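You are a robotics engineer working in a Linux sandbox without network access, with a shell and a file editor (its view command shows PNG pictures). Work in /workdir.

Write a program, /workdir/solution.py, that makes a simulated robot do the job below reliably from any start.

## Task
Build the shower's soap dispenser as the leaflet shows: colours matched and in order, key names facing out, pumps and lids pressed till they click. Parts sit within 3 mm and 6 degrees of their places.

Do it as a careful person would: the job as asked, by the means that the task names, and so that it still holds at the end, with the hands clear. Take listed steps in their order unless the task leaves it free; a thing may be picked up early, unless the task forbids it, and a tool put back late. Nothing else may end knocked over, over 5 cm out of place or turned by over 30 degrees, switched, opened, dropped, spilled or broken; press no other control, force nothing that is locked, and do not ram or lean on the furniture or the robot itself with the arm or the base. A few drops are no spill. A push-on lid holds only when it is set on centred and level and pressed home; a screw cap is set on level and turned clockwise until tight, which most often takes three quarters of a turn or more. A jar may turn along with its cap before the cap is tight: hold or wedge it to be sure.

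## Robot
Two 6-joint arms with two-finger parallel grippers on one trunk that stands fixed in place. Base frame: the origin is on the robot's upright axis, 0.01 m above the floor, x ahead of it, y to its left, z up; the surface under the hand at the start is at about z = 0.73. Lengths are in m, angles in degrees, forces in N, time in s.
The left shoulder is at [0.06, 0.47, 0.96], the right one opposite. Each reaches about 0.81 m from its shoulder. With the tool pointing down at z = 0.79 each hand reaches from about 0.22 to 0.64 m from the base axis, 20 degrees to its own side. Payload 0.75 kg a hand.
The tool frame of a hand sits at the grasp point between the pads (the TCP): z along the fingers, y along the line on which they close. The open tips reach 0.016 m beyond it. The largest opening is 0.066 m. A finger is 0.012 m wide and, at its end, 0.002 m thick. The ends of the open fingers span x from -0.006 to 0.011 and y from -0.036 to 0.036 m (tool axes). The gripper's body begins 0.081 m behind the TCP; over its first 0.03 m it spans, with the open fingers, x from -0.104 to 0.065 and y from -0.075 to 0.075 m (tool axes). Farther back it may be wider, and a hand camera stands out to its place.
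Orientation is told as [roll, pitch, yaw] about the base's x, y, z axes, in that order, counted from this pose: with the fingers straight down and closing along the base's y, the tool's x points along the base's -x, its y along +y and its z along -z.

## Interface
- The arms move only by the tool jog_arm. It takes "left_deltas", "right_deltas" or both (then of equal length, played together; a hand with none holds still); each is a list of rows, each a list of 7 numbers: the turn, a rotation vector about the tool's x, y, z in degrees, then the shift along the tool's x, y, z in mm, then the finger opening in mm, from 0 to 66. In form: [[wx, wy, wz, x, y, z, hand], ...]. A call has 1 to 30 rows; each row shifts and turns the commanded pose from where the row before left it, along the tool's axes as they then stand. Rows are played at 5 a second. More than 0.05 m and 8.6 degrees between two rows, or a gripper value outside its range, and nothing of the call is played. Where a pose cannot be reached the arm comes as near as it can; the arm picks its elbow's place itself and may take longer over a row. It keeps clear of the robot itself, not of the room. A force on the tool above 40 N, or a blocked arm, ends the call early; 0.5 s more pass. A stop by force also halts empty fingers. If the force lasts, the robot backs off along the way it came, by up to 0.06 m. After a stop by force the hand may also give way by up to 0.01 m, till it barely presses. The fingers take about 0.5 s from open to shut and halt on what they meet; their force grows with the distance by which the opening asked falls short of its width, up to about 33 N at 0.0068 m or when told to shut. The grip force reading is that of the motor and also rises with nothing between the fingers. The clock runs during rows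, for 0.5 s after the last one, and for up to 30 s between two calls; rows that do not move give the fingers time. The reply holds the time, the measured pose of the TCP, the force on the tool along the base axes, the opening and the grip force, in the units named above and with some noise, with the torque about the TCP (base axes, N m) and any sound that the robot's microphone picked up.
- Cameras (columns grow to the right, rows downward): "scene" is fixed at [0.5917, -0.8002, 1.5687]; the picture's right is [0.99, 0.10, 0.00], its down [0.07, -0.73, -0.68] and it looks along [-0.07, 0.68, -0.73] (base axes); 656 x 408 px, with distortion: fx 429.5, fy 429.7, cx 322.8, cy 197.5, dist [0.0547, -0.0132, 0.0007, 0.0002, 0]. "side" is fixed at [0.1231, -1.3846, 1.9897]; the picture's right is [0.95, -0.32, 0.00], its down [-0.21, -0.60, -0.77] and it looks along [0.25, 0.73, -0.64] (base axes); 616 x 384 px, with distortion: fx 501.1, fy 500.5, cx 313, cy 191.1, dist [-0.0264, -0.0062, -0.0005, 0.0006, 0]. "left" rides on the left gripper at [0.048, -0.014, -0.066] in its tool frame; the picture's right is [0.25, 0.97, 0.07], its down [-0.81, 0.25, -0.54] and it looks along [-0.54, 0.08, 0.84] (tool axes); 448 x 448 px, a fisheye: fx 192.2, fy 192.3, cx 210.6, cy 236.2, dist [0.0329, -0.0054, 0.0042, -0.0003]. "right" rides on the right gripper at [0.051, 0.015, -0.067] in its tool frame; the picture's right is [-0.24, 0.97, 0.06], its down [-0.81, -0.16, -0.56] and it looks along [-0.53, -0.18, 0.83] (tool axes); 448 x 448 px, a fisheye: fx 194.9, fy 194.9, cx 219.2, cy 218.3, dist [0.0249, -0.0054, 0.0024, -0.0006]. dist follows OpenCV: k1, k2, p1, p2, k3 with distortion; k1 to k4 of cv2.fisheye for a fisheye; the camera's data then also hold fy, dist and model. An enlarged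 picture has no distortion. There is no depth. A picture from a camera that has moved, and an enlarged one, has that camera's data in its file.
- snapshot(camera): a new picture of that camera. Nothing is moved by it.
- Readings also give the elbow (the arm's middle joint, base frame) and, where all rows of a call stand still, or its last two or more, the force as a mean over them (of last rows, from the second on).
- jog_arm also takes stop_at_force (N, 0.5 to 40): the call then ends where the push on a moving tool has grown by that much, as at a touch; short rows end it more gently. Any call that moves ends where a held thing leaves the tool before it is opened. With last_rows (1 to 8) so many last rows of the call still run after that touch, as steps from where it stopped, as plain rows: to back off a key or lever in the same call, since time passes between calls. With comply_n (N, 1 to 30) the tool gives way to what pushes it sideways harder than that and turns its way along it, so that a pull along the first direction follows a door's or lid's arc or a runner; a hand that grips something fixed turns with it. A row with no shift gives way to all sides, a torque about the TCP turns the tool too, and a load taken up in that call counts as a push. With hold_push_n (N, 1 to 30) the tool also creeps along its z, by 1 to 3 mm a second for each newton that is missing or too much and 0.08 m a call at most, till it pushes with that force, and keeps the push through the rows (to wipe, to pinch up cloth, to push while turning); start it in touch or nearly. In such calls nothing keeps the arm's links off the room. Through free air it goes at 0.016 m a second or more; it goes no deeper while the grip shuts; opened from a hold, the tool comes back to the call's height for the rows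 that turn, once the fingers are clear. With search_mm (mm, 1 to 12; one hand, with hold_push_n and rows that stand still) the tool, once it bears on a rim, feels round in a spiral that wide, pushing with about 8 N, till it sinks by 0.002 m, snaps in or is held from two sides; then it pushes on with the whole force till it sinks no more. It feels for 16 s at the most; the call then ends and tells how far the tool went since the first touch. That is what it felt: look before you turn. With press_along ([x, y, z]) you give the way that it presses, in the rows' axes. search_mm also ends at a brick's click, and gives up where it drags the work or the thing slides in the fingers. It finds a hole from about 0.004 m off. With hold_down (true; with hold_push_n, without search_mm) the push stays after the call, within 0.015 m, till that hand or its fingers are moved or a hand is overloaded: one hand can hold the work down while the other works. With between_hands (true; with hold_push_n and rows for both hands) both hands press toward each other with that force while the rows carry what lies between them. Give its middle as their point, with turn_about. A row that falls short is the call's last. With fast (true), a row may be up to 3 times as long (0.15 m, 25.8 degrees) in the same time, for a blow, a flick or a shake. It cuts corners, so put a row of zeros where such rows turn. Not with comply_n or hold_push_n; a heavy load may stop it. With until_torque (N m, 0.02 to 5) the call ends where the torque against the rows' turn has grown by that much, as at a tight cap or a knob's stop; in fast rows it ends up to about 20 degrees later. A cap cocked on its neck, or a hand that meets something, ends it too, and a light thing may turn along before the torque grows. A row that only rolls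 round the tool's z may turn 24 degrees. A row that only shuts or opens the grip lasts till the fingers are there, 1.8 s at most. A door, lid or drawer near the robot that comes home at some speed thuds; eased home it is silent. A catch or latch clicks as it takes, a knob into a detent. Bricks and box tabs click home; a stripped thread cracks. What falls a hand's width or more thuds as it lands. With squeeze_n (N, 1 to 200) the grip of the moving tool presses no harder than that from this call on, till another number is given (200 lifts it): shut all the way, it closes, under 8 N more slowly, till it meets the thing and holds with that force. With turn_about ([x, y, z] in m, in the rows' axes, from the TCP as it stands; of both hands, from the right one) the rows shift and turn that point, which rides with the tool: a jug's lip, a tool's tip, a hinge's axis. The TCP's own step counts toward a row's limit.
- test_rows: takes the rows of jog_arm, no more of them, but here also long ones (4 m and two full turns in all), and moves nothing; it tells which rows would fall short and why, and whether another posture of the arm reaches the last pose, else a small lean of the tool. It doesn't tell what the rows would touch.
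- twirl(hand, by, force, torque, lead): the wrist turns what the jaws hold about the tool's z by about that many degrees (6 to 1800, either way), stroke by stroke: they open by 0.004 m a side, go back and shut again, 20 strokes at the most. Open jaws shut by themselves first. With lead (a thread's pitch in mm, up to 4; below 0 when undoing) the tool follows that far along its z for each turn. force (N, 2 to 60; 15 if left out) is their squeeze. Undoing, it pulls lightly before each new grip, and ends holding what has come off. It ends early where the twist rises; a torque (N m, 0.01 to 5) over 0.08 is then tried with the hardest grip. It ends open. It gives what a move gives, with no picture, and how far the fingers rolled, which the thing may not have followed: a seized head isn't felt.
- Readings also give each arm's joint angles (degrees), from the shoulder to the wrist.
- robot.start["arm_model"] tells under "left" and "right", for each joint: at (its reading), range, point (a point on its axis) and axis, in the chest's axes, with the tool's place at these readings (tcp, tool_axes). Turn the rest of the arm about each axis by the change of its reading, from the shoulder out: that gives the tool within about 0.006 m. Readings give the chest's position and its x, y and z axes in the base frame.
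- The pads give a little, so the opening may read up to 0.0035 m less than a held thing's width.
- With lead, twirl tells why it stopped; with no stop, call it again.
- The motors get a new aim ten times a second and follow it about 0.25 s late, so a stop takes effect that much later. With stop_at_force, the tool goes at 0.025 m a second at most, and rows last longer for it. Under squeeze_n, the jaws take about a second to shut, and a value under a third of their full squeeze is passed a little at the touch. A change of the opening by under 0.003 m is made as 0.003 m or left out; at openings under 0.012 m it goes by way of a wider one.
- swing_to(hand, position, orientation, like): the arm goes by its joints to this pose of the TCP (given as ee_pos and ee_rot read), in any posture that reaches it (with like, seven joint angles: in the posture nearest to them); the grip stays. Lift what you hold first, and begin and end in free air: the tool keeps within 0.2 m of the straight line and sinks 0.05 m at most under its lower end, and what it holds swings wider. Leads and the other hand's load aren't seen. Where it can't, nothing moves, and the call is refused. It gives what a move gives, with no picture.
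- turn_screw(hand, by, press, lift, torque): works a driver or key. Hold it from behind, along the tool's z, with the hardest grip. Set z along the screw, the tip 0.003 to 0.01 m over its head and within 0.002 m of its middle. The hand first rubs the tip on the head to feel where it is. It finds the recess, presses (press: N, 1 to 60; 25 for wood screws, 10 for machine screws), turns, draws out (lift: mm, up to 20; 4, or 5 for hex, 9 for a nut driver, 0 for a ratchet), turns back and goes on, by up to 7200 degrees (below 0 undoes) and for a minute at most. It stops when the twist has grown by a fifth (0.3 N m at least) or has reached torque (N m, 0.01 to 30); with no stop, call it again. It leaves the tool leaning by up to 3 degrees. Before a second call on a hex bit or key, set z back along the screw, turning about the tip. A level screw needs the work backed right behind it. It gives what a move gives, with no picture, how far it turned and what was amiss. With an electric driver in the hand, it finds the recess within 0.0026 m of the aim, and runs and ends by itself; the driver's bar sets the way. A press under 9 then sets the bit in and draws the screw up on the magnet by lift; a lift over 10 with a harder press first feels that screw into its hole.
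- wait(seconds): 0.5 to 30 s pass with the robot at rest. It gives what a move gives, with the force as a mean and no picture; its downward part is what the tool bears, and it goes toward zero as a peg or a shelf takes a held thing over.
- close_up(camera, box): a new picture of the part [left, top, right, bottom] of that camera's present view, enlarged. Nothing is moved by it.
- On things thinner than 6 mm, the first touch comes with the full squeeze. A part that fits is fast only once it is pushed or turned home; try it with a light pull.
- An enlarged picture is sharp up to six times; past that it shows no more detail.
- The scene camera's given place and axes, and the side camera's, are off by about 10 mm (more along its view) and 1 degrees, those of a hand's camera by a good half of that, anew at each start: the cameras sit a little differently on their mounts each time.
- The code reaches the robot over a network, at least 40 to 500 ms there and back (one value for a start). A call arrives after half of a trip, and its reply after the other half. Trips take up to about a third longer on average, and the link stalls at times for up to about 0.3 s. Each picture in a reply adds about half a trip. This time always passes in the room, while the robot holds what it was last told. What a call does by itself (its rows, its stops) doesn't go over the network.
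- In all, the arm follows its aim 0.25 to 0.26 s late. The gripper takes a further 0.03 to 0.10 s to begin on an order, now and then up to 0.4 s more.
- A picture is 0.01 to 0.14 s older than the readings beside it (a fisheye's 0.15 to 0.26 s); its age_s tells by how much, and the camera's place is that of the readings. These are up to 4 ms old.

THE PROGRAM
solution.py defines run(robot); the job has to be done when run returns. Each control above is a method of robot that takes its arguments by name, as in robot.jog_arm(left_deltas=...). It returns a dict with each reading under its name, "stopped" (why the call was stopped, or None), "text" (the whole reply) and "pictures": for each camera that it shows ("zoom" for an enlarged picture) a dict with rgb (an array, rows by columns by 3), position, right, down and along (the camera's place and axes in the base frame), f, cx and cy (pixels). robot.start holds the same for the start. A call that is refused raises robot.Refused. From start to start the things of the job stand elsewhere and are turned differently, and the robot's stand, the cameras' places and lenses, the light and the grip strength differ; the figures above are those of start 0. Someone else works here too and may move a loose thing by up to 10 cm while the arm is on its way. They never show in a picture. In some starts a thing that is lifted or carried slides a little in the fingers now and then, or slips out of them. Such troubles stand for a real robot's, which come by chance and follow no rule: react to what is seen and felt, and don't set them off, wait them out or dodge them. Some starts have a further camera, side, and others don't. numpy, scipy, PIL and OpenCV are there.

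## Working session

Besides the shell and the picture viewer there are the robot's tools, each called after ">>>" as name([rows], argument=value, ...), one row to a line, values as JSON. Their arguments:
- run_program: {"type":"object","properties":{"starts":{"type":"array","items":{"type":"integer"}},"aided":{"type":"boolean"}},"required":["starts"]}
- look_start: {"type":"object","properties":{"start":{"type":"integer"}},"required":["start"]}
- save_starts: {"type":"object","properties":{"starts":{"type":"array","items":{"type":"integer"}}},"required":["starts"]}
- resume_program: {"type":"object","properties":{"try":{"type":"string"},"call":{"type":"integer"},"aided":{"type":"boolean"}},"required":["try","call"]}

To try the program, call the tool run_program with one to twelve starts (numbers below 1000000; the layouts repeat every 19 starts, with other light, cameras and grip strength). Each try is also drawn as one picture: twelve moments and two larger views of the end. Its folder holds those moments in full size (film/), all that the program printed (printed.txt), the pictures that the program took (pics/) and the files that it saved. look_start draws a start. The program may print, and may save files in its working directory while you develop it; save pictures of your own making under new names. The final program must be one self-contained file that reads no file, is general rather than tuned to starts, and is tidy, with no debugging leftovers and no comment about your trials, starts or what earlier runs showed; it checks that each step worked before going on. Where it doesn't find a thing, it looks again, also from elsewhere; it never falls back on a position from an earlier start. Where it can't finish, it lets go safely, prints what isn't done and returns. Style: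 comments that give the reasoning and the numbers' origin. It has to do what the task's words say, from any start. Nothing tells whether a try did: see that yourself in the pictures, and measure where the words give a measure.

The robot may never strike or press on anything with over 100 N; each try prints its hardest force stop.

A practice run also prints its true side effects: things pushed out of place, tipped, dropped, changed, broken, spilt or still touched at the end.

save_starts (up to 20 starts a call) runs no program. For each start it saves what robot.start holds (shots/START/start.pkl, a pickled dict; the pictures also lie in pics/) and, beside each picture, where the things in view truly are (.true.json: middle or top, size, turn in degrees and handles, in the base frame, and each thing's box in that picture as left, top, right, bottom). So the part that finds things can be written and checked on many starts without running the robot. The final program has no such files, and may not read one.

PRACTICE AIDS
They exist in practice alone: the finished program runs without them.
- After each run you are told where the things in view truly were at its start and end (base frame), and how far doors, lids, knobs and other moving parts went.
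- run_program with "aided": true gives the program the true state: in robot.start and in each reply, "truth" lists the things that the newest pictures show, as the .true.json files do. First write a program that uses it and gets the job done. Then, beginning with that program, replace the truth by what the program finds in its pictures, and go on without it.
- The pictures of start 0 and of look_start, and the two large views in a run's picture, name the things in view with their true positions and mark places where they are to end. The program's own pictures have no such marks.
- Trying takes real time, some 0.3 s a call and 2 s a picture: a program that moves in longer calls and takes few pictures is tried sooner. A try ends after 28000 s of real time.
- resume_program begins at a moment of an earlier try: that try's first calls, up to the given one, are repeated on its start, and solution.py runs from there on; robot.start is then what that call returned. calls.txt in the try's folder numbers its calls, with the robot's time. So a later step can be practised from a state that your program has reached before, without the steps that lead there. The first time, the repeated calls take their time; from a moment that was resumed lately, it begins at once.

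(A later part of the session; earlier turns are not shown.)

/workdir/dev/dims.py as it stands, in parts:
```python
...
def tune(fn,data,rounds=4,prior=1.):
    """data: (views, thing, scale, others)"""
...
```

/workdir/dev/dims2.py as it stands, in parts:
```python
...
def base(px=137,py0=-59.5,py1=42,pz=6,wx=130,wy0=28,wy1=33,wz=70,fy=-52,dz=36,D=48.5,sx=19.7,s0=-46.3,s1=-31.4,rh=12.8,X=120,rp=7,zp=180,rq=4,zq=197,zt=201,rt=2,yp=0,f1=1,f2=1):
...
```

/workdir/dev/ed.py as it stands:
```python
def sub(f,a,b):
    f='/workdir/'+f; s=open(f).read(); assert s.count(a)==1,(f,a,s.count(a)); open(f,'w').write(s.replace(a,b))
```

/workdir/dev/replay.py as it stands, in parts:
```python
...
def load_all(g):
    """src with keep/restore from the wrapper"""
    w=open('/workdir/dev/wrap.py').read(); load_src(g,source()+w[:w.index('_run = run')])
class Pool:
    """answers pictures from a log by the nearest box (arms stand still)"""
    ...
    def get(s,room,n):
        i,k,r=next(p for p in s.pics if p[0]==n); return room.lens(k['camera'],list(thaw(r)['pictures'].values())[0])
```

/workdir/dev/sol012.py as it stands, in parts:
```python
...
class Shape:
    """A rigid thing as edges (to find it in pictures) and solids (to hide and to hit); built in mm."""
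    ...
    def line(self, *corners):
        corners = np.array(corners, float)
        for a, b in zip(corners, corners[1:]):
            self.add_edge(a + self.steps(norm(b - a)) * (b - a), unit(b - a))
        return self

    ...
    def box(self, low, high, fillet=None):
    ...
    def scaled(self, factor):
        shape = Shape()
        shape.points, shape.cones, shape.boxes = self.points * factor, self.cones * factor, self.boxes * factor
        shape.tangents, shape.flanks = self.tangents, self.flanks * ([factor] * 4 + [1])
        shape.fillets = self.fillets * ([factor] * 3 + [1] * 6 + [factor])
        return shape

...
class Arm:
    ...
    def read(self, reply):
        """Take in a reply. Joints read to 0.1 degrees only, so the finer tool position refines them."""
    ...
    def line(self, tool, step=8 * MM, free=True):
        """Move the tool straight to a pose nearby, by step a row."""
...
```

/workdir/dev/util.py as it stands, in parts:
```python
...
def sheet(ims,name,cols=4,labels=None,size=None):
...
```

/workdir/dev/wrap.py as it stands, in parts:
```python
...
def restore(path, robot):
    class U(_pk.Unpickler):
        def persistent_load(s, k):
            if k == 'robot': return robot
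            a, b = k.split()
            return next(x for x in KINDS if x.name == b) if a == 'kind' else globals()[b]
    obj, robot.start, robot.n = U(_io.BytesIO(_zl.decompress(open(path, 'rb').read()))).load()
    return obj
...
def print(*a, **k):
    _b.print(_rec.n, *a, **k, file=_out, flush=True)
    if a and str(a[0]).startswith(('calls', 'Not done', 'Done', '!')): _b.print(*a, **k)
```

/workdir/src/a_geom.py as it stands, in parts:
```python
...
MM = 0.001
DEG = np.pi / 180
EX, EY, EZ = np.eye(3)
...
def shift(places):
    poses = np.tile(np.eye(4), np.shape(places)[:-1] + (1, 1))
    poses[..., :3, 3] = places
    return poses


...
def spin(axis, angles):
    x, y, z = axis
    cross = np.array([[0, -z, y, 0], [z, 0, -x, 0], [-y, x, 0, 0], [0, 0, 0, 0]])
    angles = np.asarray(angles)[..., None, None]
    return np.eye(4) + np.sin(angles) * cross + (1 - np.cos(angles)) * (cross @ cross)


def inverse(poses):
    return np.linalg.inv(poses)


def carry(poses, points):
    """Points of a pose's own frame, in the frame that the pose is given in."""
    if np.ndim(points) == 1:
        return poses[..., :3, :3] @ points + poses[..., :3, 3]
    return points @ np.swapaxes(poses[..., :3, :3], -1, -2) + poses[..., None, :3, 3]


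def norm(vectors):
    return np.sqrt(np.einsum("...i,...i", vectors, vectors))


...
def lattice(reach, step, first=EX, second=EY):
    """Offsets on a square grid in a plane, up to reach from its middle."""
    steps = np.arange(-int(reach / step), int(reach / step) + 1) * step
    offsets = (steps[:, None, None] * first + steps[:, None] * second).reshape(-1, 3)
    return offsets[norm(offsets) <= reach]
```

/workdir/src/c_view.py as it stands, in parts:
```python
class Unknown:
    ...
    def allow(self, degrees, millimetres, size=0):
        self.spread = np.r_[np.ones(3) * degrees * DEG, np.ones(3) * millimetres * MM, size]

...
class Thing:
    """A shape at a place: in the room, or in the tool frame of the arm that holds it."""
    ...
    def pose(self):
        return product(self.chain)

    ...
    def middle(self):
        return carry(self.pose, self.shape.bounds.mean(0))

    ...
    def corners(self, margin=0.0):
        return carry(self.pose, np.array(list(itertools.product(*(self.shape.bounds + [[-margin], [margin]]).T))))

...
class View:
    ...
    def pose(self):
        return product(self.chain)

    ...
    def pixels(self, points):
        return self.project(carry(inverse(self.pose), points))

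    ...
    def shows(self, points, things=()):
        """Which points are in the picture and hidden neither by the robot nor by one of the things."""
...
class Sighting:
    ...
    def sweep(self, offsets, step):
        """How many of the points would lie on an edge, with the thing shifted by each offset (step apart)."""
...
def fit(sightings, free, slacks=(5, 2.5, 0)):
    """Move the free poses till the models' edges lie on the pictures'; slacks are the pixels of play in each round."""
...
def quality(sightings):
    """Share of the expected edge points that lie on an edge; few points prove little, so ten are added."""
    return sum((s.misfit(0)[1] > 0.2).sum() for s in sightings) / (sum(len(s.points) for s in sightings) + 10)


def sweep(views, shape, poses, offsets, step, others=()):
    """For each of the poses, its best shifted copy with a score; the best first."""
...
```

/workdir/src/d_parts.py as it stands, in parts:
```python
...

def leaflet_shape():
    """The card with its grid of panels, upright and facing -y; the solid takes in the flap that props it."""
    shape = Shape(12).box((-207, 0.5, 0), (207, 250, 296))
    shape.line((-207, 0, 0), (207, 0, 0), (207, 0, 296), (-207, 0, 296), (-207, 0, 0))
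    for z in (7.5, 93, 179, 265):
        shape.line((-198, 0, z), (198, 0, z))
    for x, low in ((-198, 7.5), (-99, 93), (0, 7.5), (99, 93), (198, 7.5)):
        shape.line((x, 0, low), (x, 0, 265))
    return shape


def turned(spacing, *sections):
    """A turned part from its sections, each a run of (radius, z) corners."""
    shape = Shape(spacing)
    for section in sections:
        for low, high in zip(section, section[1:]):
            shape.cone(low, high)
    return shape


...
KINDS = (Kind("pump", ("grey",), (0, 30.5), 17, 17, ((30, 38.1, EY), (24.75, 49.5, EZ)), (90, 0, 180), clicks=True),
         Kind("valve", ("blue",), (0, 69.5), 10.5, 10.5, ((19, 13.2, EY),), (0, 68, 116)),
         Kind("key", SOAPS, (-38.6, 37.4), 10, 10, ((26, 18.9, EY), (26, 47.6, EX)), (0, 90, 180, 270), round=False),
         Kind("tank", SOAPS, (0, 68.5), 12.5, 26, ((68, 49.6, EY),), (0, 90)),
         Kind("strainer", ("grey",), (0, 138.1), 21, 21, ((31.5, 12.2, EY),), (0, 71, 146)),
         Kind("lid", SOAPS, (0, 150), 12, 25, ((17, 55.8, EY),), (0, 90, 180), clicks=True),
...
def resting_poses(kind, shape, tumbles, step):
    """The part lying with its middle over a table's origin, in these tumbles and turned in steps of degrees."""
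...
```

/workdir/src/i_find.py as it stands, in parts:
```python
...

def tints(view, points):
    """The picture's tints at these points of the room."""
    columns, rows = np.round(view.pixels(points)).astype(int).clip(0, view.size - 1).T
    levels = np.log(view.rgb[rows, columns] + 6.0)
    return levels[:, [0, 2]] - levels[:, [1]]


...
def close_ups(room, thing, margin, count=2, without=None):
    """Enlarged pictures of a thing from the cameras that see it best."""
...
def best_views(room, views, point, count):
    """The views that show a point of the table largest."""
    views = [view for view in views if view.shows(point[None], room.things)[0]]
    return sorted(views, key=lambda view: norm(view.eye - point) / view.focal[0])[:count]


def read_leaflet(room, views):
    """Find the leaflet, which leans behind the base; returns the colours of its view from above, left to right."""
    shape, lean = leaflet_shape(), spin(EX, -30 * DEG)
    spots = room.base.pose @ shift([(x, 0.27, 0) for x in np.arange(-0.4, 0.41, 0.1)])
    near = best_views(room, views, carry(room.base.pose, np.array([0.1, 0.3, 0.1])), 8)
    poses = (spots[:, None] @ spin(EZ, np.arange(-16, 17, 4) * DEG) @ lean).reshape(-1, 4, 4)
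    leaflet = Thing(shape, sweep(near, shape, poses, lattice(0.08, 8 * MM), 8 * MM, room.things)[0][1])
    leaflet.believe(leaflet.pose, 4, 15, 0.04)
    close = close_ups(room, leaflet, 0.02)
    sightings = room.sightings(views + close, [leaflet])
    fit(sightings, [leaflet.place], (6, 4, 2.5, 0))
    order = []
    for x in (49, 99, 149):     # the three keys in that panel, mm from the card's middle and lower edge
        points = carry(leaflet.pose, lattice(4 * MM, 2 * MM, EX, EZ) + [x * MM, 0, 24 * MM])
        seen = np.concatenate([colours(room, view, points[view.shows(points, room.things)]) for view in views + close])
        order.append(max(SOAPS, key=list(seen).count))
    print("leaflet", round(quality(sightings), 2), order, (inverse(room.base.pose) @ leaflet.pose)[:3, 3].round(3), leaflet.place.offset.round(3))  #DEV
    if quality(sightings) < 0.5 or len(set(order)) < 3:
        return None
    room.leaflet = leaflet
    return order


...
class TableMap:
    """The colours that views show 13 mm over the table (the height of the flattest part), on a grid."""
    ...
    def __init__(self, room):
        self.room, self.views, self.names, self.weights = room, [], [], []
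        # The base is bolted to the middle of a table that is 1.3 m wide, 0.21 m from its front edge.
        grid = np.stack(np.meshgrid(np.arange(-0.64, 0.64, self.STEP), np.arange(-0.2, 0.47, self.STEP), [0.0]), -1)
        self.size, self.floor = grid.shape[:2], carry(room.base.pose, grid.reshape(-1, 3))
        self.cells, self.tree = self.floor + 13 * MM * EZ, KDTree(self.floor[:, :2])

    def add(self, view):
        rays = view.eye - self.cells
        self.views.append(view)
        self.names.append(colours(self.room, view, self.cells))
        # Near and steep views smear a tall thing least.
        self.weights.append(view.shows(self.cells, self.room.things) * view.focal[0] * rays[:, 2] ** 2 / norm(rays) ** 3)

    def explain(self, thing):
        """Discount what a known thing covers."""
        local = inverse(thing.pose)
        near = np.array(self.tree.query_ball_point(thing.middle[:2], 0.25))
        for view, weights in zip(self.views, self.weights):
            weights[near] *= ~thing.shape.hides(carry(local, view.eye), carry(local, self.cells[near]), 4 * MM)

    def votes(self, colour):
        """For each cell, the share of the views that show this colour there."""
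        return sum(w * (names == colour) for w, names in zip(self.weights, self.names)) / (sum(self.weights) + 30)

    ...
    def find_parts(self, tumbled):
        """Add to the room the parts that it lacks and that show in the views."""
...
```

View /workdir/pics/a.png

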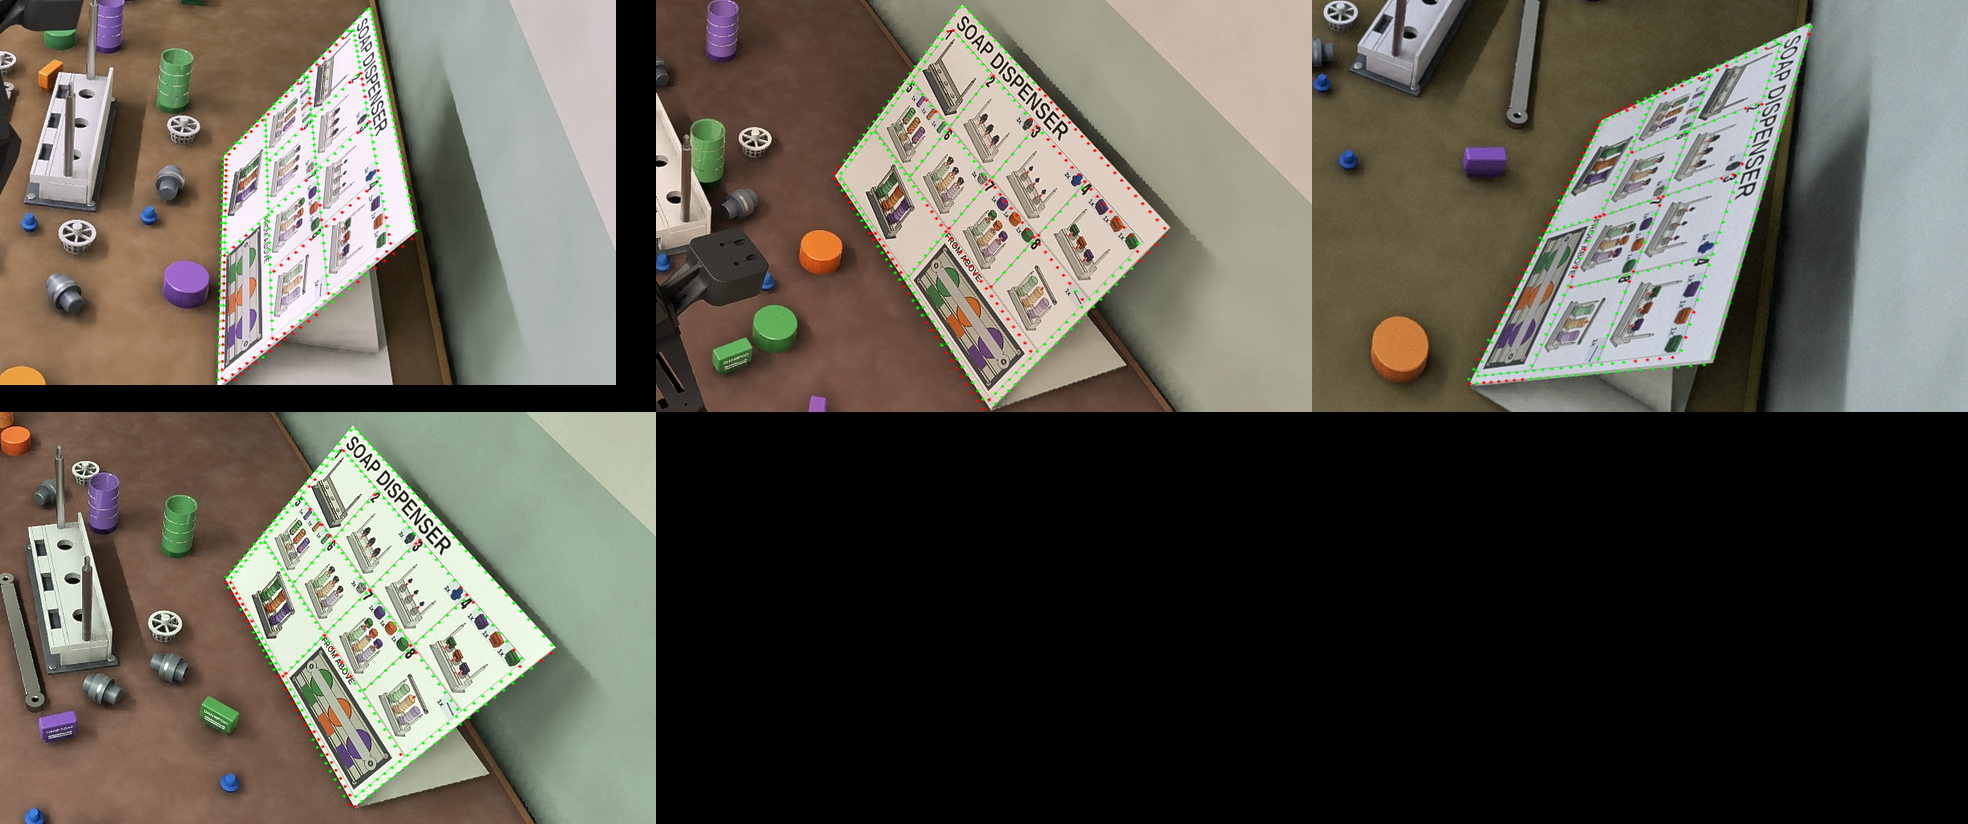

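```bash
cd /workdir && cat > dev/t15.py <<'E'
from dims import *
def leaf(h=290): return Shape(12).box((-207, 0.5, 0), (207, 4, h)).line((-207, 0, 0), (207, 0, 0), (207, 0, h), (-207, 0, h), (-207, 0, 0))
ims=[]
for f in sorted(glob.glob('/tmp/state_*')):
    n,d=f[11:-2].split('_',1); robot=Pool('runs/'+d,int(n)-4); room,views=restore(f,robot)
    spots = room.base.pose @ shift([(x, 0.24, 0.002) for x in (.2,.28)])
    near = best_views(room, views, carry(room.base.pose, np.array([0.2, 0.3, 0.1])), 8)
    poses = (spots[:, None] @ spin(EZ, np.arange(-8, 9, 2) * DEG) @ spin(EX,-30*DEG)).reshape(-1, 4, 4)
    sc,(q,pose)=max(((s,sweep(near, leaf().scaled(s), poses, lattice(0.06, 6 * MM), 6 * MM, room.things)[0]) for s in np.arange(.92,1.13,.025)),key=lambda x:x[1][0])
    L=Thing(leaf().scaled(sc),pose); L.place.allow(2,8,.03); vs=close_ups(room,L,.02)
    h=tune(leaf,[(vs+views,L,sc,[room.base])],5,10.)[0]
    T=inverse(room.base.pose)@L.pose; print(d,sc*(1+L.place.offset[6]),Rotation.from_matrix(T[:3,:3]).as_euler('xyz',degrees=True).round(1),T[:3,3].round(4))
    g=np.stack(np.meshgrid(np.arange(-215,215,2/3),[0],np.arange(300,-10,-2/3),indexing='ij'),-1)[:,0].transpose(1,0,2)
    im=cv2.remap(vs[0].rgb,np.float32(vs[0].pixels(carry(L.pose,g.reshape(-1,3)*MM*sc))).reshape(*g.shape[:2],2),None,cv2.INTER_CUBIC)
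    for z in range(0,300,10): cv2.line(im,(0,int((300-z)*1.5)),(12 if z%50==0 else 6,int((300-z)*1.5)),(255,0,0))
    for x in range(-210,211,10): cv2.line(im,(int((x+215)*1.5),464),(int((x+215)*1.5),452 if x%50==0 else 458),(255,0,0))
    ims.append(im)
sheet(ims,'pics/a.png',3)
E
python3 dev/t15.py
```

```text
leaf h=296.47(0.29) 
  q [0.9]
014_start10 1.0388778393568636 [-30.4   0.2   0.3] [0.1977 0.2132 0.0007]
leaf h=298.96(0.30) 
  q [0.94]
014_start3 1.0420750874819513 [-30.4   0.2   2.5] [ 0.2767  0.2578 -0.0008]
leaf h=298.03(0.29) 
  q [0.97]
014_start11 0.9737430795776325 [-30.4   0.2  -5.1] [0.2666 0.2504 0.0002]
leaf h=298.53(0.25) 
  q [0.94]
014_start8 1.0956954589793713 [-30.2  -0.   -1.6] [0.2381 0.2517 0.0001]
leaf h=297.88(0.26) 
  q [0.96]
014_start0 0.9865273103506311 [-30.3   0.    5.1] [0.1993 0.2594 0.0001]
leaf h=297.93(0.23) 
  q [0.98]
014_start16 1.0718997116448987 [-30.1  -0.   -6.3] [0.2963 0.219  0.0003]
```

View /workdir/pics/a.png

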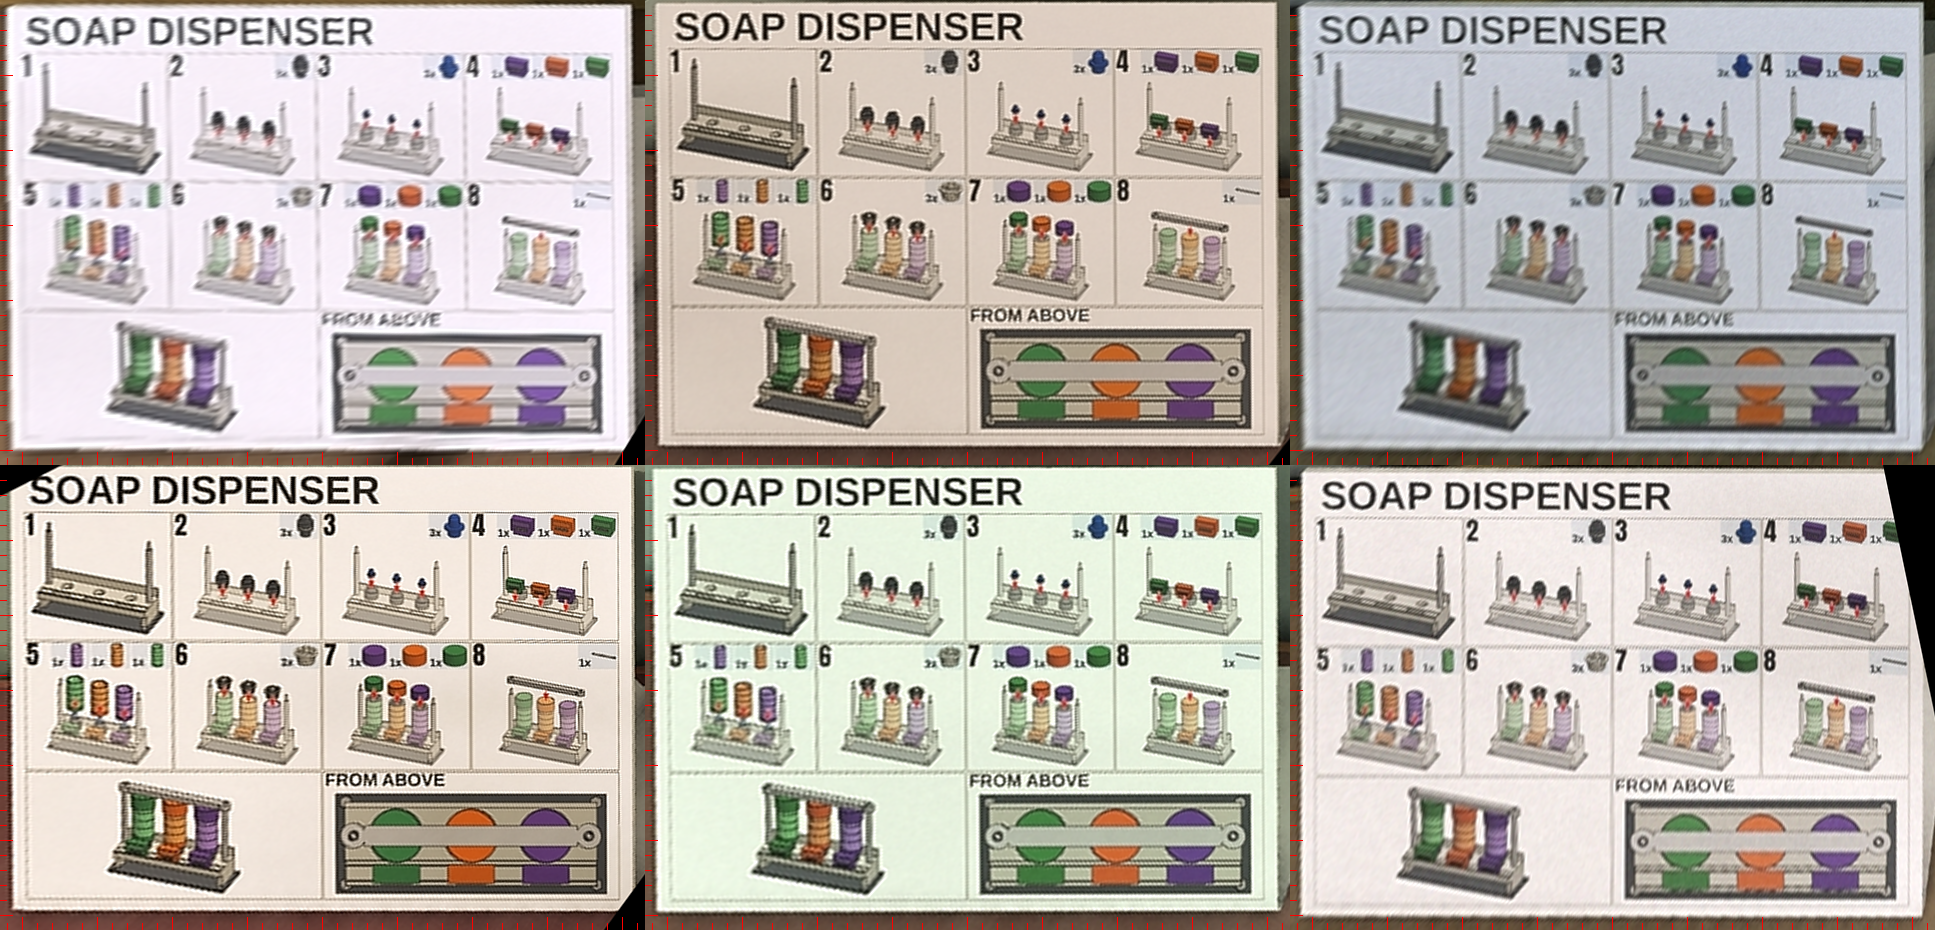

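```bash
cd /workdir && cat > /tmp/e.py <<'E'
import sys; sys.path.insert(0,'dev')
from ed import sub
open('dev/ed.py','a').write('''def span(f,a,b,new):
    """replace from the start of a to the start of b (None: the end)"""
    f='/workdir/'+f; s=open(f).read(); assert s.count(a)==1,(f,a,s.count(a)); i=s.index(a); j=s.index(b,i+1) if b else len(s); open(f,'w').write(s[:i]+new+s[j:])
''')
exec(open('dev/ed.py').read())
span('src/d_parts.py','def leaflet_shape','def turned','''def leaflet_shape():
    """The card, upright and facing -y; the solid takes in the flap that props it."""
    shape = Shape(12).box((-207, 0.5, 0), (207, 250, 298))
    return shape.line((-207, 0, 0), (207, 0, 0), (207, 0, 298), (-207, 0, 298), (-207, 0, 0))


''')
span('src/i_find.py','    shape, lean = leaflet_shape()','    order = []','''    near = best_views(room, views, carry(room.base.pose, np.array([0.1, 0.3, 0.1])), 8)
    feet, size = room.base.pose @ shift([(x, 0.27, 0) for x in np.arange(-0.4, 0.41, 0.1)]), 1.02 * room.scale
    for step in (16 * MM, 6 * MM):      # its place, turn and size: roughly, then finely
        poses = (feet[:, None] @ spin(EZ, np.arange(-2, 3) * step / 0.15) @ LEAN).reshape(-1, 4, 4)
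        found = {size: sweep(near, leaflet_shape().scaled(size), poses, lattice(7 * step, step), step, room.things)[0]
                 for size in size + np.arange(-2, 3) * step / 0.3}
        size = max(found, key=lambda size: found[size][0])
        feet = found[size][1][None] @ inverse(LEAN)
    leaflet = Thing(leaflet_shape().scaled(size), found[size][1])
    leaflet.place.allow(2, 8, 0.03)
    close = close_ups(room, leaflet, 0.02)
    sightings = room.sightings(views + close, [leaflet])
    fit(sightings, [leaflet.place], (6, 4, 2.5, 0))
''')
sub('src/i_find.py','0, 24 * MM]','0, 26 * MM] * np.array(size)')
sub('src/i_find.py','[x * MM, 0, 26 * MM] * np.array(size)','np.array([x, 0, 26]) * size * MM')
sub('src/i_find.py','if quality(sightings) < 0.5 or','if quality(sightings) < 0.65 or')
sub('src/i_find.py','''

def tints(''','''LEAN = spin(EX, -30.3 * DEG)        # of the leaflet on its flap


def tints(''')
sub('src/i_find.py','np.arange(-0.64, 0.64, self.STEP), np.arange(-0.2, 0.47, self.STEP)','np.arange(-0.63, 0.63, self.STEP), np.arange(-0.2, 0.42, self.STEP)')
sub('src/i_find.py','thing.middle[:2], 0.25)','thing.middle[:2], thing.radius + 0.2)')
E
python3 /tmp/e.py
cat > dev/t16.py <<'E'
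from replay import *
import time,resource
load_all(globals()); ims=[]
for f in sorted(glob.glob('/tmp/state_*')):
    n,d=f[11:-2].split('_',1)
    if d.split('start')[1] not in sys.argv[1:]: continue
    robot=Pool('runs/'+d,int(n)-4); room,views=restore(f,robot); t=time.process_time(); print('==',d)
    read_leaflet(room,views); t1=time.process_time()
    m=TableMap(room)
    for v in views: m.add(v)
    ims.append(cv2.resize(np.dstack([m.votes('grey').reshape(m.size)[::-1]*255]*3).astype(np.uint8),None,fx=2,fy=2))
    m.find_parts(False); print('found',len(room.parts),'cpu %.0f %.0f'%(t1-t,time.process_time()-t1),resource.getrusage(0).ru_maxrss//1000)
    print([(t['name'],str(p)) for t in robot.start['truth'] for p in [min(room.parts,key=lambda p:norm(p.middle-t['centre']))] if norm(p.middle-t['centre'])>.012 or p.kind.name not in t['name']], np.mean([p.pose[2,3]-room.table for p in room.parts if p.kind.name!='pump']))
sheet(ims,'pics/a.png',3)
E
python3 dev/t16.py 0 3 8 10 11 16 | grep -v pale | grep -v 'identify [gop][rue][ear][enp]' | cut -c1-150
```

```text
== 014_start10
leaflet 0.91 ['green', 'orange', 'purple'] [0.197 0.213 0.   ] [ 0.003  0.     0.006 -0.001  0.001  0.     0.005]
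identify grey 0.99 [0.611 0.133 0.735] ['side', 'scene'] [(0.64, 'pump', 167), (0.63, 'pump', 167), (0.54, 'bar', 82), (0.49, 'pump', -13), (0.48, 'pu
identify grey 0.99 [ 0.349 -0.018  0.735] ['right', 'scene'] [(0.48, 'pump', 40), (0.48, 'pump', 39), (0.44, 'pump', 36), (0.36, 'pump', -137), (0.35,
identify grey 0.99 [ 0.465 -0.09   0.735] ['side', 'right'] [(0.51, 'pump', -146), (0.5, 'pump', -146), (0.41, 'pump', -147), (0.35, 'pump', 35), (0.3
identify grey 0.99 [0.487 0.016 0.735] ['side', 'right'] [(0.64, 'strainer', 0), (0.36, 'pump', -32), (0.34, 'pump', -68), (0.33, 'pump', -7), (0.32, 
identify grey 0.99 [0.648 0.261 0.735] ['scene', 'left'] [(0.8, 'strainer', 0), (0.42, 'pump', -103), (0.38, 'pump', -91), (0.37, 'pump', 66), (0.37, 
identify grey 0.99 [0.431 0.201 0.735] ['scene', 'left'] [(0.83, 'bar', 83), (0.82, 'bar', 84), (0.78, 'bar', 84), (0.29, 'strainer', 0), (0.25, 'pump
identify grey 0.99 [0.431 0.201 0.735] ['scene', 'left'] [(0.29, 'strainer', 0), (0.25, 'pump', -91), (0.24, 'pump', -96), (0.22, 'pump', 83), (0.17, 
identify grey 0.99 [0.424 0.153 0.735] ['scene', 'left'] [(0.29, 'pump', -97), (0.28, 'pump', -93), (0.27, 'strainer', 0), (0.25, 'pump', -120), (0.16
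identify grey 0.99 [0.436 0.241 0.735] ['scene', 'left'] [(0.29, 'strainer', 0), (0.25, 'pump', -91), (0.23, 'pump', -96), (0.2, 'pump', 84), (0.16, '
identify grey 0.99 [0.445 0.308 0.735] ['scene', 'left'] [(0.33, 'strainer', 0), (0.32, 'pump', -93), (0.31, 'pump', -95), (0.3, 'pump', -88), (0.23, 
identify blue 0.96 [0.414 0.046 0.735] ['right', 'left'] [(0.61, 'valve', 0)]
identify blue 0.9 [0.574 0.069 0.735] ['side', 'scene'] [(0.56, 'valve', 0)]
identify blue 0.87 [0.305 0.044 0.735] ['scene', 'left'] [(0.77, 'valve', 0)]
found 16 cpu 2 25 538
[('filling strainer', 'orange key'), ('soap pump', 'grey strainer')] -0.0008785844677383932
== 014_start3
leaflet 0.92 ['green', 'orange', 'purple'] [ 0.277  0.258 -0.   ] [ 0.001  0.003  0.004 -0.     0.001 -0.001  0.003]
identify grey 0.99 [0.441 0.57  0.746] ['side', 'scene'] [(0.42, 'pump', -161), (0.42, 'pump', -162), (0.31, 'pump', 16), (0.28, 'pump', -102), (0.26,
identify grey 0.99 [ 0.582 -0.169  0.746] ['scene', 'side'] [(0.43, 'pump', 51), (0.43, 'pump', 49), (0.41, 'pump', 51), (0.37, 'pump', -128), (0.35, 
identify grey 0.99 [0.538 0.26  0.746] ['side', 'left'] [(0.41, 'bar', 102), (0.4, 'bar', 101), (0.33, 'bar', 101), (0.31, 'pump', 121), (0.3, 'pump',
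identify grey 0.99 [0.412 0.206 0.746] ['left', 'right'] [(0.71, 'bar', 115), (0.29, 'bar', 98), (0.29, 'bar', 97), (0.26, 'strainer', 0), (0.23, 'pum
identify grey 0.99 [0.412 0.206 0.746] ['left', 'right'] [(0.26, 'strainer', 0), (0.23, 'pump', -68), (0.15, 'pump', -31), (0.14, 'pump', 150), (0.13,
identify grey 0.99 [0.403 0.241 0.746] ['left', 'right'] [(0.37, 'strainer', 0), (0.26, 'pump', -65), (0.25, 'pump', -66), (0.25, 'pump', -78), (0.24,
identify grey 0.99 [0.395 0.276 0.746] ['left', 'right'] [(0.36, 'strainer', 0), (0.27, 'pump', 111), (0.26, 'pump', -78), (0.2, 'pump', -78), (0.19, 
identify grey 0.99 [0.388 0.307 0.746] ['left', 'right'] [(0.28, 'pump', -75), (0.28, 'pump', -77), (0.27, 'pump', -78), (0.19, 'strainer', 0), (0.13,
identify grey 0.99 [0.38  0.338 0.746] ['left', 'scene'] [(0.6, 'strainer', 0), (0.43, 'pump', -75), (0.42, 'pump', -77), (0.35, 'pump', 106), (0.19, 
identify grey 0.99 [0.364 0.408 0.746] ['scene', 'side'] [(0.27, 'pump', -159), (0.26, 'pump', -157), (0.24, 'pump', 39), (0.23, 'strainer', 0), (0.23
identify blue 0.99 [0.425 0.168 0.746] ['left', 'right'] [(0.6, 'valve', 0)]
identify blue 0.96 [0.558 0.125 0.746] ['side', 'left'] [(0.71, 'valve', 0)]
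identify blue 0.97 [ 0.397 -0.205  0.746] ['right', 'scene'] [(0.63, 'valve', 0)]
found 14 cpu 3 21 613
[('filling strainer', 'green tank'), ('filling strainer', 'grey strainer'), ('filling strainer', 'purple tank'), ('soap pump', 'purple key'), ('soap p
== 014_start11
leaflet 0.97 ['green', 'orange', 'purple'] [0.267 0.25  0.   ] [ 0.004  0.001 -0.022 -0.002 -0.003  0.001  0.018]
identify grey 0.99 [0.346 0.111 0.74 ] ['left', 'scene'] [(0.66, 'pump', -58), (0.42, 'pump', 121), (0.4, 'pump', 122), (0.37, 'pump', 120), (0.29, 'b
identify grey 0.99 [0.591 0.611 0.74 ] ['left', 'side'] [(0.49, 'pump', -144), (0.29, 'pump', 32), (0.29, 'pump', 30), (0.22, 'strainer', 0)]
identify grey 0.98 [0.374 0.756 0.74 ] ['side', 'scene'] [(0.53, 'pump', 7), (0.53, 'pump', 6), (0.52, 'pump', 6), (0.43, 'pump', -170), (0.42, 'pump'
identify grey 0.99 [0.408 0.201 0.74 ] ['left', 'right'] [(0.33, 'strainer', 0), (0.3, 'pump', -63), (0.29, 'pump', 79), (0.29, 'bar', 85), (0.27, 'pu
identify grey 0.99 [0.409 0.149 0.74 ] ['left', 'right'] [(0.29, 'bar', 85), (0.26, 'pump', -96), (0.26, 'bar', 84), (0.25, 'pump', -82), (0.24, 'pump
identify grey 0.99 [0.406 0.249 0.74 ] ['left', 'side'] [(0.27, 'bar', 86), (0.26, 'pump', -86), (0.23, 'bar', 87), (0.23, 'bar', 86), (0.19, 'bar', 9
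identify grey 0.99 [0.405 0.281 0.74 ] ['left', 'side'] [(0.33, 'pump', -91), (0.3, 'bar', 89), (0.28, 'bar', 85), (0.25, 'pump', -93), (0.25, 'bar', 
identify grey 0.99 [0.404 0.313 0.74 ] ['left', 'side'] [(0.3, 'bar', 89), (0.28, 'bar', 85), (0.27, 'pump', -89), (0.26, 'pump', -92), (0.25, 'pump',
identify grey 0.99 [0.403 0.357 0.74 ] ['left', 'side'] [(0.25, 'pump', -85), (0.25, 'bar', 90), (0.24, 'strainer', 0), (0.22, 'pump', -82), (0.22, 'b
identify grey 0.78 [0.352 0.199 0.74 ] ['left', 'side'] [(0.78, 'strainer', 0), (0.38, 'pump', 117), (0.37, 'pump', 114), (0.36, 'pump', 83), (0.36, '
identify blue 0.98 [0.38  0.072 0.74 ] ['left', 'scene'] [(0.68, 'valve', 0)]
identify blue 0.99 [ 0.471 -0.021  0.74 ] ['scene', 'left'] [(0.63, 'valve', 0)]
identify blue 0.98 [ 0.287 -0.167  0.74 ] ['scene', 'right'] [(0.61, 'valve', 0)]
found 14 cpu 3 33 673
[('filling strainer', 'blue valve'), ('filling strainer', 'orange key'), ('lock bar', 'purple tank'), ('soap pump', 'green tank')] -0.0015551548188990
== 014_start8
leaflet 0.94 ['green', 'orange', 'purple'] [0.238 0.252 0.   ] [ 0.002  0.003  0.014 -0.001  0.002 -0.    -0.001]
identify grey 0.99 [0.362 0.247 0.742] ['left', 'scene'] [(0.78, 'bar', 94), (0.77, 'bar', 94), (0.45, 'bar', 94), (0.33, 'pump', 93), (0.32, 'pump', 
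identify grey 0.99 [ 0.688 -0.434  0.742] ['scene', 'right'] [(0.44, 'pump', 91), (0.44, 'pump', 90), (0.4, 'pump', -89), (0.4, 'pump', -90), (0.33, '
identify grey 0.99 [ 0.531 -0.545  0.742] ['scene', 'right'] [(0.5, 'pump', 102), (0.49, 'pump', 102), (0.39, 'pump', -77), (0.32, 'strainer', 0)]
identify grey 0.99 [ 0.699 -0.206  0.742] ['scene', 'right'] [(0.72, 'strainer', 0), (0.41, 'pump', -63), (0.39, 'pump', -100), (0.38, 'pump', 144), (
identify grey 0.99 [ 0.626 -0.16   0.742] ['scene', 'right'] [(0.77, 'strainer', 0), (0.42, 'pump', -62), (0.4, 'pump', -72), (0.37, 'pump', -76), (0.
identify grey 0.99 [ 0.673 -0.075  0.742] ['scene', 'side'] [(0.54, 'pump', -109), (0.36, 'pump', 69), (0.34, 'pump', 67), (0.25, 'strainer', 0)]
identify grey 0.99 [ 0.486 -0.056  0.742] ['scene', 'right'] [(0.32, 'strainer', 0), (0.22, 'pump', -94), (0.21, 'pump', -71), (0.2, 'pump', 76), (0.2
identify grey 0.99 [ 0.483 -0.096  0.742] ['right', 'scene'] [(0.3, 'strainer', 0), (0.29, 'pump', -97), (0.28, 'pump', 84), (0.22, 'pump', -114), (0.
identify grey 0.99 [ 0.489 -0.016  0.742] ['scene', 'right'] [(0.71, 'strainer', 0), (0.41, 'pump', -102), (0.34, 'pump', 80), (0.31, 'pump', -110), (
identify grey 0.99 [0.497 0.079 0.742] ['left', 'scene'] [(0.38, 'pump', -81), (0.29, 'pump', -94), (0.26, 'pump', -91), (0.22, 'pump', 71), (0.21, 'p
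identify blue 0.97 [0.5   0.175 0.742] ['left', 'right'] [(0.7, 'valve', 0)]
identify blue 0.96 [ 0.517 -0.368  0.742] ['scene', 'right'] [(0.78, 'valve', 0)]
identify blue 0.99 [ 0.423 -0.091  0.742] ['right', 'scene'] [(0.69, 'valve', 0)]
found 16 cpu 3 17 673
[('filling strainer', 'orange lid'), ('soap pump', 'green tank'), ('soap pump', 'blue valve')] -0.001623895501050035
== 014_start0
leaflet 0.96 ['green', 'orange', 'purple'] [0.199 0.259 0.   ] [ 0.     0.    -0.017  0.002  0.002  0.001  0.009]
identify grey 0.99 [ 0.579 -0.184  0.73 ] ['scene', 'right'] [(0.64, 'pump', -115), (0.63, 'pump', -115), (0.58, 'bar', 95), (0.57, 'bar', 94), (0.57,
identify grey 0.99 [ 0.675 -0.139  0.73 ] ['scene', 'right'] [(0.57, 'pump', 67), (0.37, 'pump', -108), (0.37, 'bar', 104), (0.36, 'pump', -112), (0.3
identify grey 0.99 [0.464 0.236 0.73 ] ['left', 'right'] [(0.61, 'pump', 148), (0.59, 'pump', 148), (0.39, 'pump', -31), (0.37, 'pump', -31), (0.22, '
identify grey 0.99 [ 0.671 -0.058  0.73 ] ['scene', 'side'] [(0.79, 'strainer', 0), (0.57, 'bar', 108), (0.56, 'bar', 108), (0.37, 'bar', 109), (0.23,
identify grey 0.99 [0.525 0.306 0.73 ] ['left', 'scene'] [(0.77, 'strainer', 0), (0.24, 'bar', 97), (0.2, 'bar', 99), (0.19, 'bar', 115), (0.19, 'bar'
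identify grey 0.99 [ 0.476 -0.008  0.73 ] ['right', 'scene'] [(0.78, 'bar', 107), (0.77, 'bar', 107), (0.36, 'bar', 97), (0.3, 'bar', 103), (0.21, 'st
identify grey 0.99 [ 0.476 -0.008  0.73 ] ['right', 'scene'] [(0.14, 'strainer', 0)]
identify grey 0.99 [0.467 0.031 0.73 ] ['left', 'right'] [(0.26, 'strainer', 0)]
identify grey 0.99 [ 0.484 -0.039  0.73 ] ['right', 'scene'] [(0.2, 'strainer', 0)]
identify grey 0.99 [ 0.492 -0.07   0.73 ] ['right', 'scene'] [(0.22, 'strainer', 0)]
identify blue 0.99 [0.478 0.133 0.73 ] ['left', 'right'] [(0.64, 'valve', 0)]
identify blue 0.83 [ 0.513 -0.378  0.73 ] ['right', 'scene'] [(0.78, 'valve', 0)]
identify blue 0.9 [ 0.743 -0.312  0.73 ] ['scene', 'right'] [(0.76, 'valve', 0)]
found 18 cpu 3 22 673
[('filling strainer', 'blue valve')] -0.0020844262033922053
== 014_start16
leaflet 0.97 ['green', 'orange', 'purple'] [0.296 0.219 0.   ] [-0.001 -0.003 -0.003  0.001 -0.002  0.002  0.011]
identify grey 0.99 [ 0.372 -0.285  0.742] ['right', 'scene'] [(0.47, 'pump', 5), (0.46, 'pump', 5), (0.36, 'pump', -173), (0.34, 'pump', -173), (0.23,
identify grey 0.98 [0.55  0.063 0.742] ['scene', 'side'] [(0.4, 'pump', 172), (0.37, 'bar', 75), (0.31, 'pump', -95), (0.28, 'pump', -98), (0.28, 'bar
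identify grey 0.98 [ 0.221 -0.401  0.742] ['scene'] [(0.43, 'pump', 143), (0.41, 'pump', 142), (0.4, 'pump', 142), (0.34, 'pump', -38), (0.31, 'pump',
identify grey 0.99 [ 0.63  -0.051  0.742] ['scene', 'side'] [(0.75, 'strainer', 0), (0.65, 'bar', 70), (0.61, 'bar', 70), (0.53, 'bar', 70), (0.43, 'p
identify grey 0.99 [ 0.404 -0.013  0.742] ['right', 'left'] [(0.33, 'bar', 73), (0.33, 'bar', 67), (0.3, 'bar', 72), (0.24, 'pump', -89), (0.24, 'bar'
identify grey 0.97 [0.481 0.614 0.742] ['left', 'side'] [(0.7, 'strainer', 0), (0.47, 'pump', 107), (0.46, 'pump', 105), (0.44, 'pump', 114), (0.43, '
identify grey 0.99 [0.424 0.052 0.742] ['left', 'right'] [(0.81, 'bar', 67), (0.3, 'bar', 73), (0.25, 'bar', 81), (0.25, 'bar', 80), (0.24, 'bar', 79)
identify grey 0.99 [0.424 0.052 0.742] ['left', 'right'] [(0.19, 'strainer', 0), (0.16, 'pump', 72), (0.15, 'pump', -89), (0.13, 'pump', 83), (0.09, '
identify grey 0.99 [0.417 0.021 0.742] ['left', 'right'] [(0.29, 'strainer', 0), (0.24, 'pump', -89), (0.18, 'pump', 88), (0.18, 'pump', 85), (0.15, '
identify grey 0.99 [0.432 0.083 0.742] ['left', 'right'] [(0.37, 'strainer', 0), (0.26, 'pump', -103), (0.17, 'pump', 79), (0.12, 'pump', -130), (0.11
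identify blue 0.99 [ 0.316 -0.161  0.742] ['right', 'side'] [(0.72, 'valve', 0)]
identify blue 0.97 [ 0.512 -0.319  0.742] ['right', 'scene'] [(0.65, 'valve', 0)]
identify blue 0.98 [ 0.378 -0.435  0.742] ['right', 'side'] [(0.69, 'valve', 0)]
found 15 cpu 3 30 673
[('filling strainer', 'grey strainer'), ('soap pump', 'purple key'), ('soap pump', 'green lid')] -0.0014699242664010681
```

```bash
cd /workdir && cat > dev/t17.py <<'E'
from replay import *
load_all(globals())
for f in sorted(glob.glob('/tmp/state_*')):
    n,d=f[11:-2].split('_',1); robot=Pool('runs/'+d,int(n)); room,views=restore(f,robot)
    V=[robot.get(room,i) for i,k,r in robot.pics if 'box' in k]; R=[]; o=''
    if len(V)<10: continue
    for t in robot.start['truth']:
        k=next(k for k in KINDS if k.name==t['name'].split()[-1]); sh=room.shapes[k.name]
        pose=shift([*t['centre'][:2],room.table])@spin(EZ,(t['yaw']-90*(k.name=='pump'))*DEG)@resting_poses(k,sh,k.tumbles[:1],360)[0]
        vs=[v for v in V if v.focal[0]/norm(v.eye-pose[:3,3])>1500 and v.shows(Thing(sh,pose).corners(),[room.base]).mean()>.7]
        vs=list({v.camera:v for v in vs}.values())
        if len(vs)>1:
            p=Thing(sh,sweep(vs,sh,[pose],lattice(.014,.001),.002,[room.base])[0][1],1,5); ss=room.sightings(vs,[p]); fit(ss,[p.place]); q=quality(ss); a=p.middle; z=a[2]-Thing(sh,pose).middle[2]
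            ss=room.sightings(views,[p]); fit(ss,[p.place],(1.5,0))
            if q>.55: R.append(np.r_[t['centre'],a]); o+=f'{k.name} {carry(inverse(room.base.pose),a)[:2].round(2)} {"+".join(v.camera[:2] for v in vs)} q{q:.2f} z{z/MM:.1f} wide{((p.middle-a)/MM).round(1)}|'
    R=np.array(R); A=np.c_[R[:,:2],np.ones(len(R))]; c=np.linalg.lstsq(A,R[:,3:]-R[:,:3],rcond=None)[0]
    print(d,room.scale,(c*1000).round(1).tolist(),(1000*(R[:,3:]-R[:,:3]-A@c)).std(0).round(2),'\n',o[:700])
E
python3 dev/t17.py
```

```text
014_start10 0.9906841616213342 [[-8.8, -4.1, -1.3], [0.5, -4.3, -0.5], [2.8, 2.0, -0.3]] [0.29 1.38 1.57] 
 valve [0.15 0.11] si+sc q0.58 z0.4 wide[ 0.6  3.9 -3.5]|key [-0.47  0.14] sc+le q0.83 z-0.3 wide[ 1.2  1.4 -2.9]|tank [-0.14  0.13] sc+si q0.92 z-2.1 wide[ 0.4  0.3 -0.1]|strainer [-0.06  0.15] si+sc+le q0.85 z-2.5 wide[-0.   0.1  0.1]|valve [ 0.19 -0.04] si+ri+le+sc q0.71 z-2.0 wide[0.  0.3 0.1]|key [-0.16 -0.07] sc+le q0.89 z-0.6 wide[-0.3 -0.7 -0.5]|valve [ 0.2  -0.15] si+ri+sc q0.65 z-1.7 wide[0.3 0.5 0.2]|key [-0.47  0.02] sc+le q0.76 z-0.4 wide[ 1.   1.2 -2.7]|tank [-0.3   0.01] sc+le q0.93 z-0.1 wide[ 0.9 -0.4 -1.4]|pump [0.32 0.03] si+ri q0.64 z2.8 wide[ 1.3  3.7 -6.1]|lid [-0.3  -0.08] sc+le q0.88 z-0.8 wide[ 0.6 -0.7 -1.6]|pump [0.08 0.14] si+sc q0.88 z-2.8 wide[ 0.8 -0.8 -0.7]|
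014_start3 0.9997889416053725 [[-1.0, 8.0, -6.4], [-5.8, -1.1, -1.2], [-0.4, 2.1, -1.1]] [0.38 0.74 0.67] 
 valve [ 0.15 -0.04] le+si q0.84 z-2.6 wide[-0.5 -0.5  1. ]|key [ 0.34 -0.01] si+sc+ri q0.68 z-2.1 wide[-0.1 -0.3 -1.2]|tank [0.   0.07] si+le q0.91 z-2.5 wide[-0.9 -0.9  1.1]|strainer [-0.03  0.16] si+le q0.86 z-3.3 wide[-1.  -1.2  1. ]|valve [ 0.51 -0.15] ri+si q0.60 z-0.0 wide[-2.1  0.3 -2.4]|key [-0.47 -0.1 ] sc+si q0.83 z-1.2 wide[-1.5 -1.   0.7]|valve [0.23 0.08] si+ri+le q0.61 z-2.8 wide[-0.8 -1.1  0.1]|key [0.45 0.05] sc+si q0.85 z-1.9 wide[-1.6 -1.4 -0.4]|tank [-0.27  0.19] sc+si q0.91 z-1.6 wide[-1.4  0.5 -0. ]|lid [0.31 0.06] si+sc+ri q0.70 z-2.4 wide[-0.3 -0.2 -0.9]|
014_start11 1.0092004012028202 [[5.4, -2.0, -1.5], [-0.5, 5.9, -0.6], [-3.1, -3.7, -1.7]] [0.37 0.45 0.24] 
 valve [0.28 0.01] sc+le q0.61 z-1.8 wide[-1.9  0.1 -0.1]|key [-0.43  0.03] sc+si q0.85 z-2.5 wide[ 0.2 -3.8  1.3]|valve [ 0.18 -0.08] sc+le q0.61 z-1.2 wide[-1.5 -0.2 -0.3]|key [-0.2   0.07] si+sc q0.88 z-2.3 wide[-0.6 -0.7  0.7]|tank [-0.42 -0.19] sc+si q0.86 z-1.4 wide[ 1.1 -1.6  0.1]|key [0.21 0.16] sc+le q0.75 z-1.9 wide[-1.   1.3 -0.2]|tank [-0.18  0.19] si+sc+le q0.85 z-2.3 wide[-1.2 -0.6  0.6]|pump [ 0.14 -0.11] sc+le q0.63 z-2.2 wide[-0.8  0.3  0.5]|lid [-0.2 -0.1] si+sc q0.91 z-2.0 wide[ 0.1 -0.8  0.4]|pump [-0.35  0.15] le+si+sc q0.72 z-2.6 wide[-0.9 -1.5 -1.6]|
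014_start8 1.0372571542650613 [[4.0, -7.2, 1.8], [2.1, 2.8, 1.0], [-1.7, 2.8, -3.2]] [0.35 0.47 0.54] 
 valve [-0.18 -0.05] le+ri q0.75 z-2.0 wide[-0.5 -0.3  0.2]|key [0.26 0.05] sc+ri q0.75 z-3.0 wide[-1.1  0.3  1.4]|tank [-0.04  0.13] sc+si q0.89 z-1.5 wide[-1.   0.8 -0.7]|valve [ 0.09 -0.11] ri+sc q0.79 z-3.2 wide[-0.7 -1.2  1.8]|key [ 0.28 -0.11] ri+sc q0.82 z-1.8 wide[-0.5  0.2  0.3]|tank [-0.49 -0.02] le+si q0.86 z-1.7 wide[-0.3 -1.6  0.5]|valve [0.36 0.01] sc+ri q0.86 z-2.5 wide[-0.8  0.4 -0. ]|key [-0.2   0.11] sc+si+le q0.72 z-2.5 wide[-1.2 -1.1  0.6]|tank [-0.31  0.03] si+le q0.93 z-1.9 wide[-0.8 -1.   0.6]|strainer [0.19 0.17] ri+sc q0.80 z-2.5 wide[-0.8  0.  -0.3]|pump [0.06 0.14] sc+si q0.84 z-1.9 wide[-1.1  1.2 -0.9]|lid [-0.44 -0.07] le+si q0.90 z-2.5 wide[-0.  -0.9  0.1]|
014_start0 0.991292057816573 [[2.3, 2.8, -1.1], [-1.3, 3.2, -1.9], [2.0, -1.3, -2.4]] [0.32 0.4  0.71] 
 valve [ 0.36 -0.1 ] sc+ri q0.83 z-1.3 wide[-1.1 -0.5 -0.6]|key [0.26 0.15] sc+ri q0.68 z-1.6 wide[-1.3 -0.4 -0.8]|tank [-0.09  0.19] sc+le q0.89 z-2.7 wide[-0.6 -0.9  0.5]|strainer [0.09 0.12] sc+si q0.86 z-4.1 wide[-1.1 -1.8  2. ]|key [ 0.4  -0.05] sc+ri q0.81 z-1.5 wide[-0.8 -0.4 -0.3]|strainer [-0.3   0.07] le+sc q0.81 z-2.8 wide[-0.8 -1.1  0.9]|valve [0.35 0.14] sc+ri q0.85 z-2.2 wide[-0.8 -0.4 -1.1]|key [ 0.24 -0.06] sc+ri q0.89 z-1.4 wide[-0.6  0.2 -0.2]|tank [-0.17  0.08] le+sc q0.92 z-2.6 wide[-0.5 -0.8  1.2]|pump [-0.25 -0.  ] le+sc q0.86 z-2.6 wide[-0.5 -1.1 -0.1]|lid [-0.17 -0.14] le+sc q0.91 z-2.9 wide[-0.2 -0.5  1.1]|pump [0.16 0.11] sc+ri+si q0.77 z-2.4 wide[-0.3 -0.1 -1.3]|
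```

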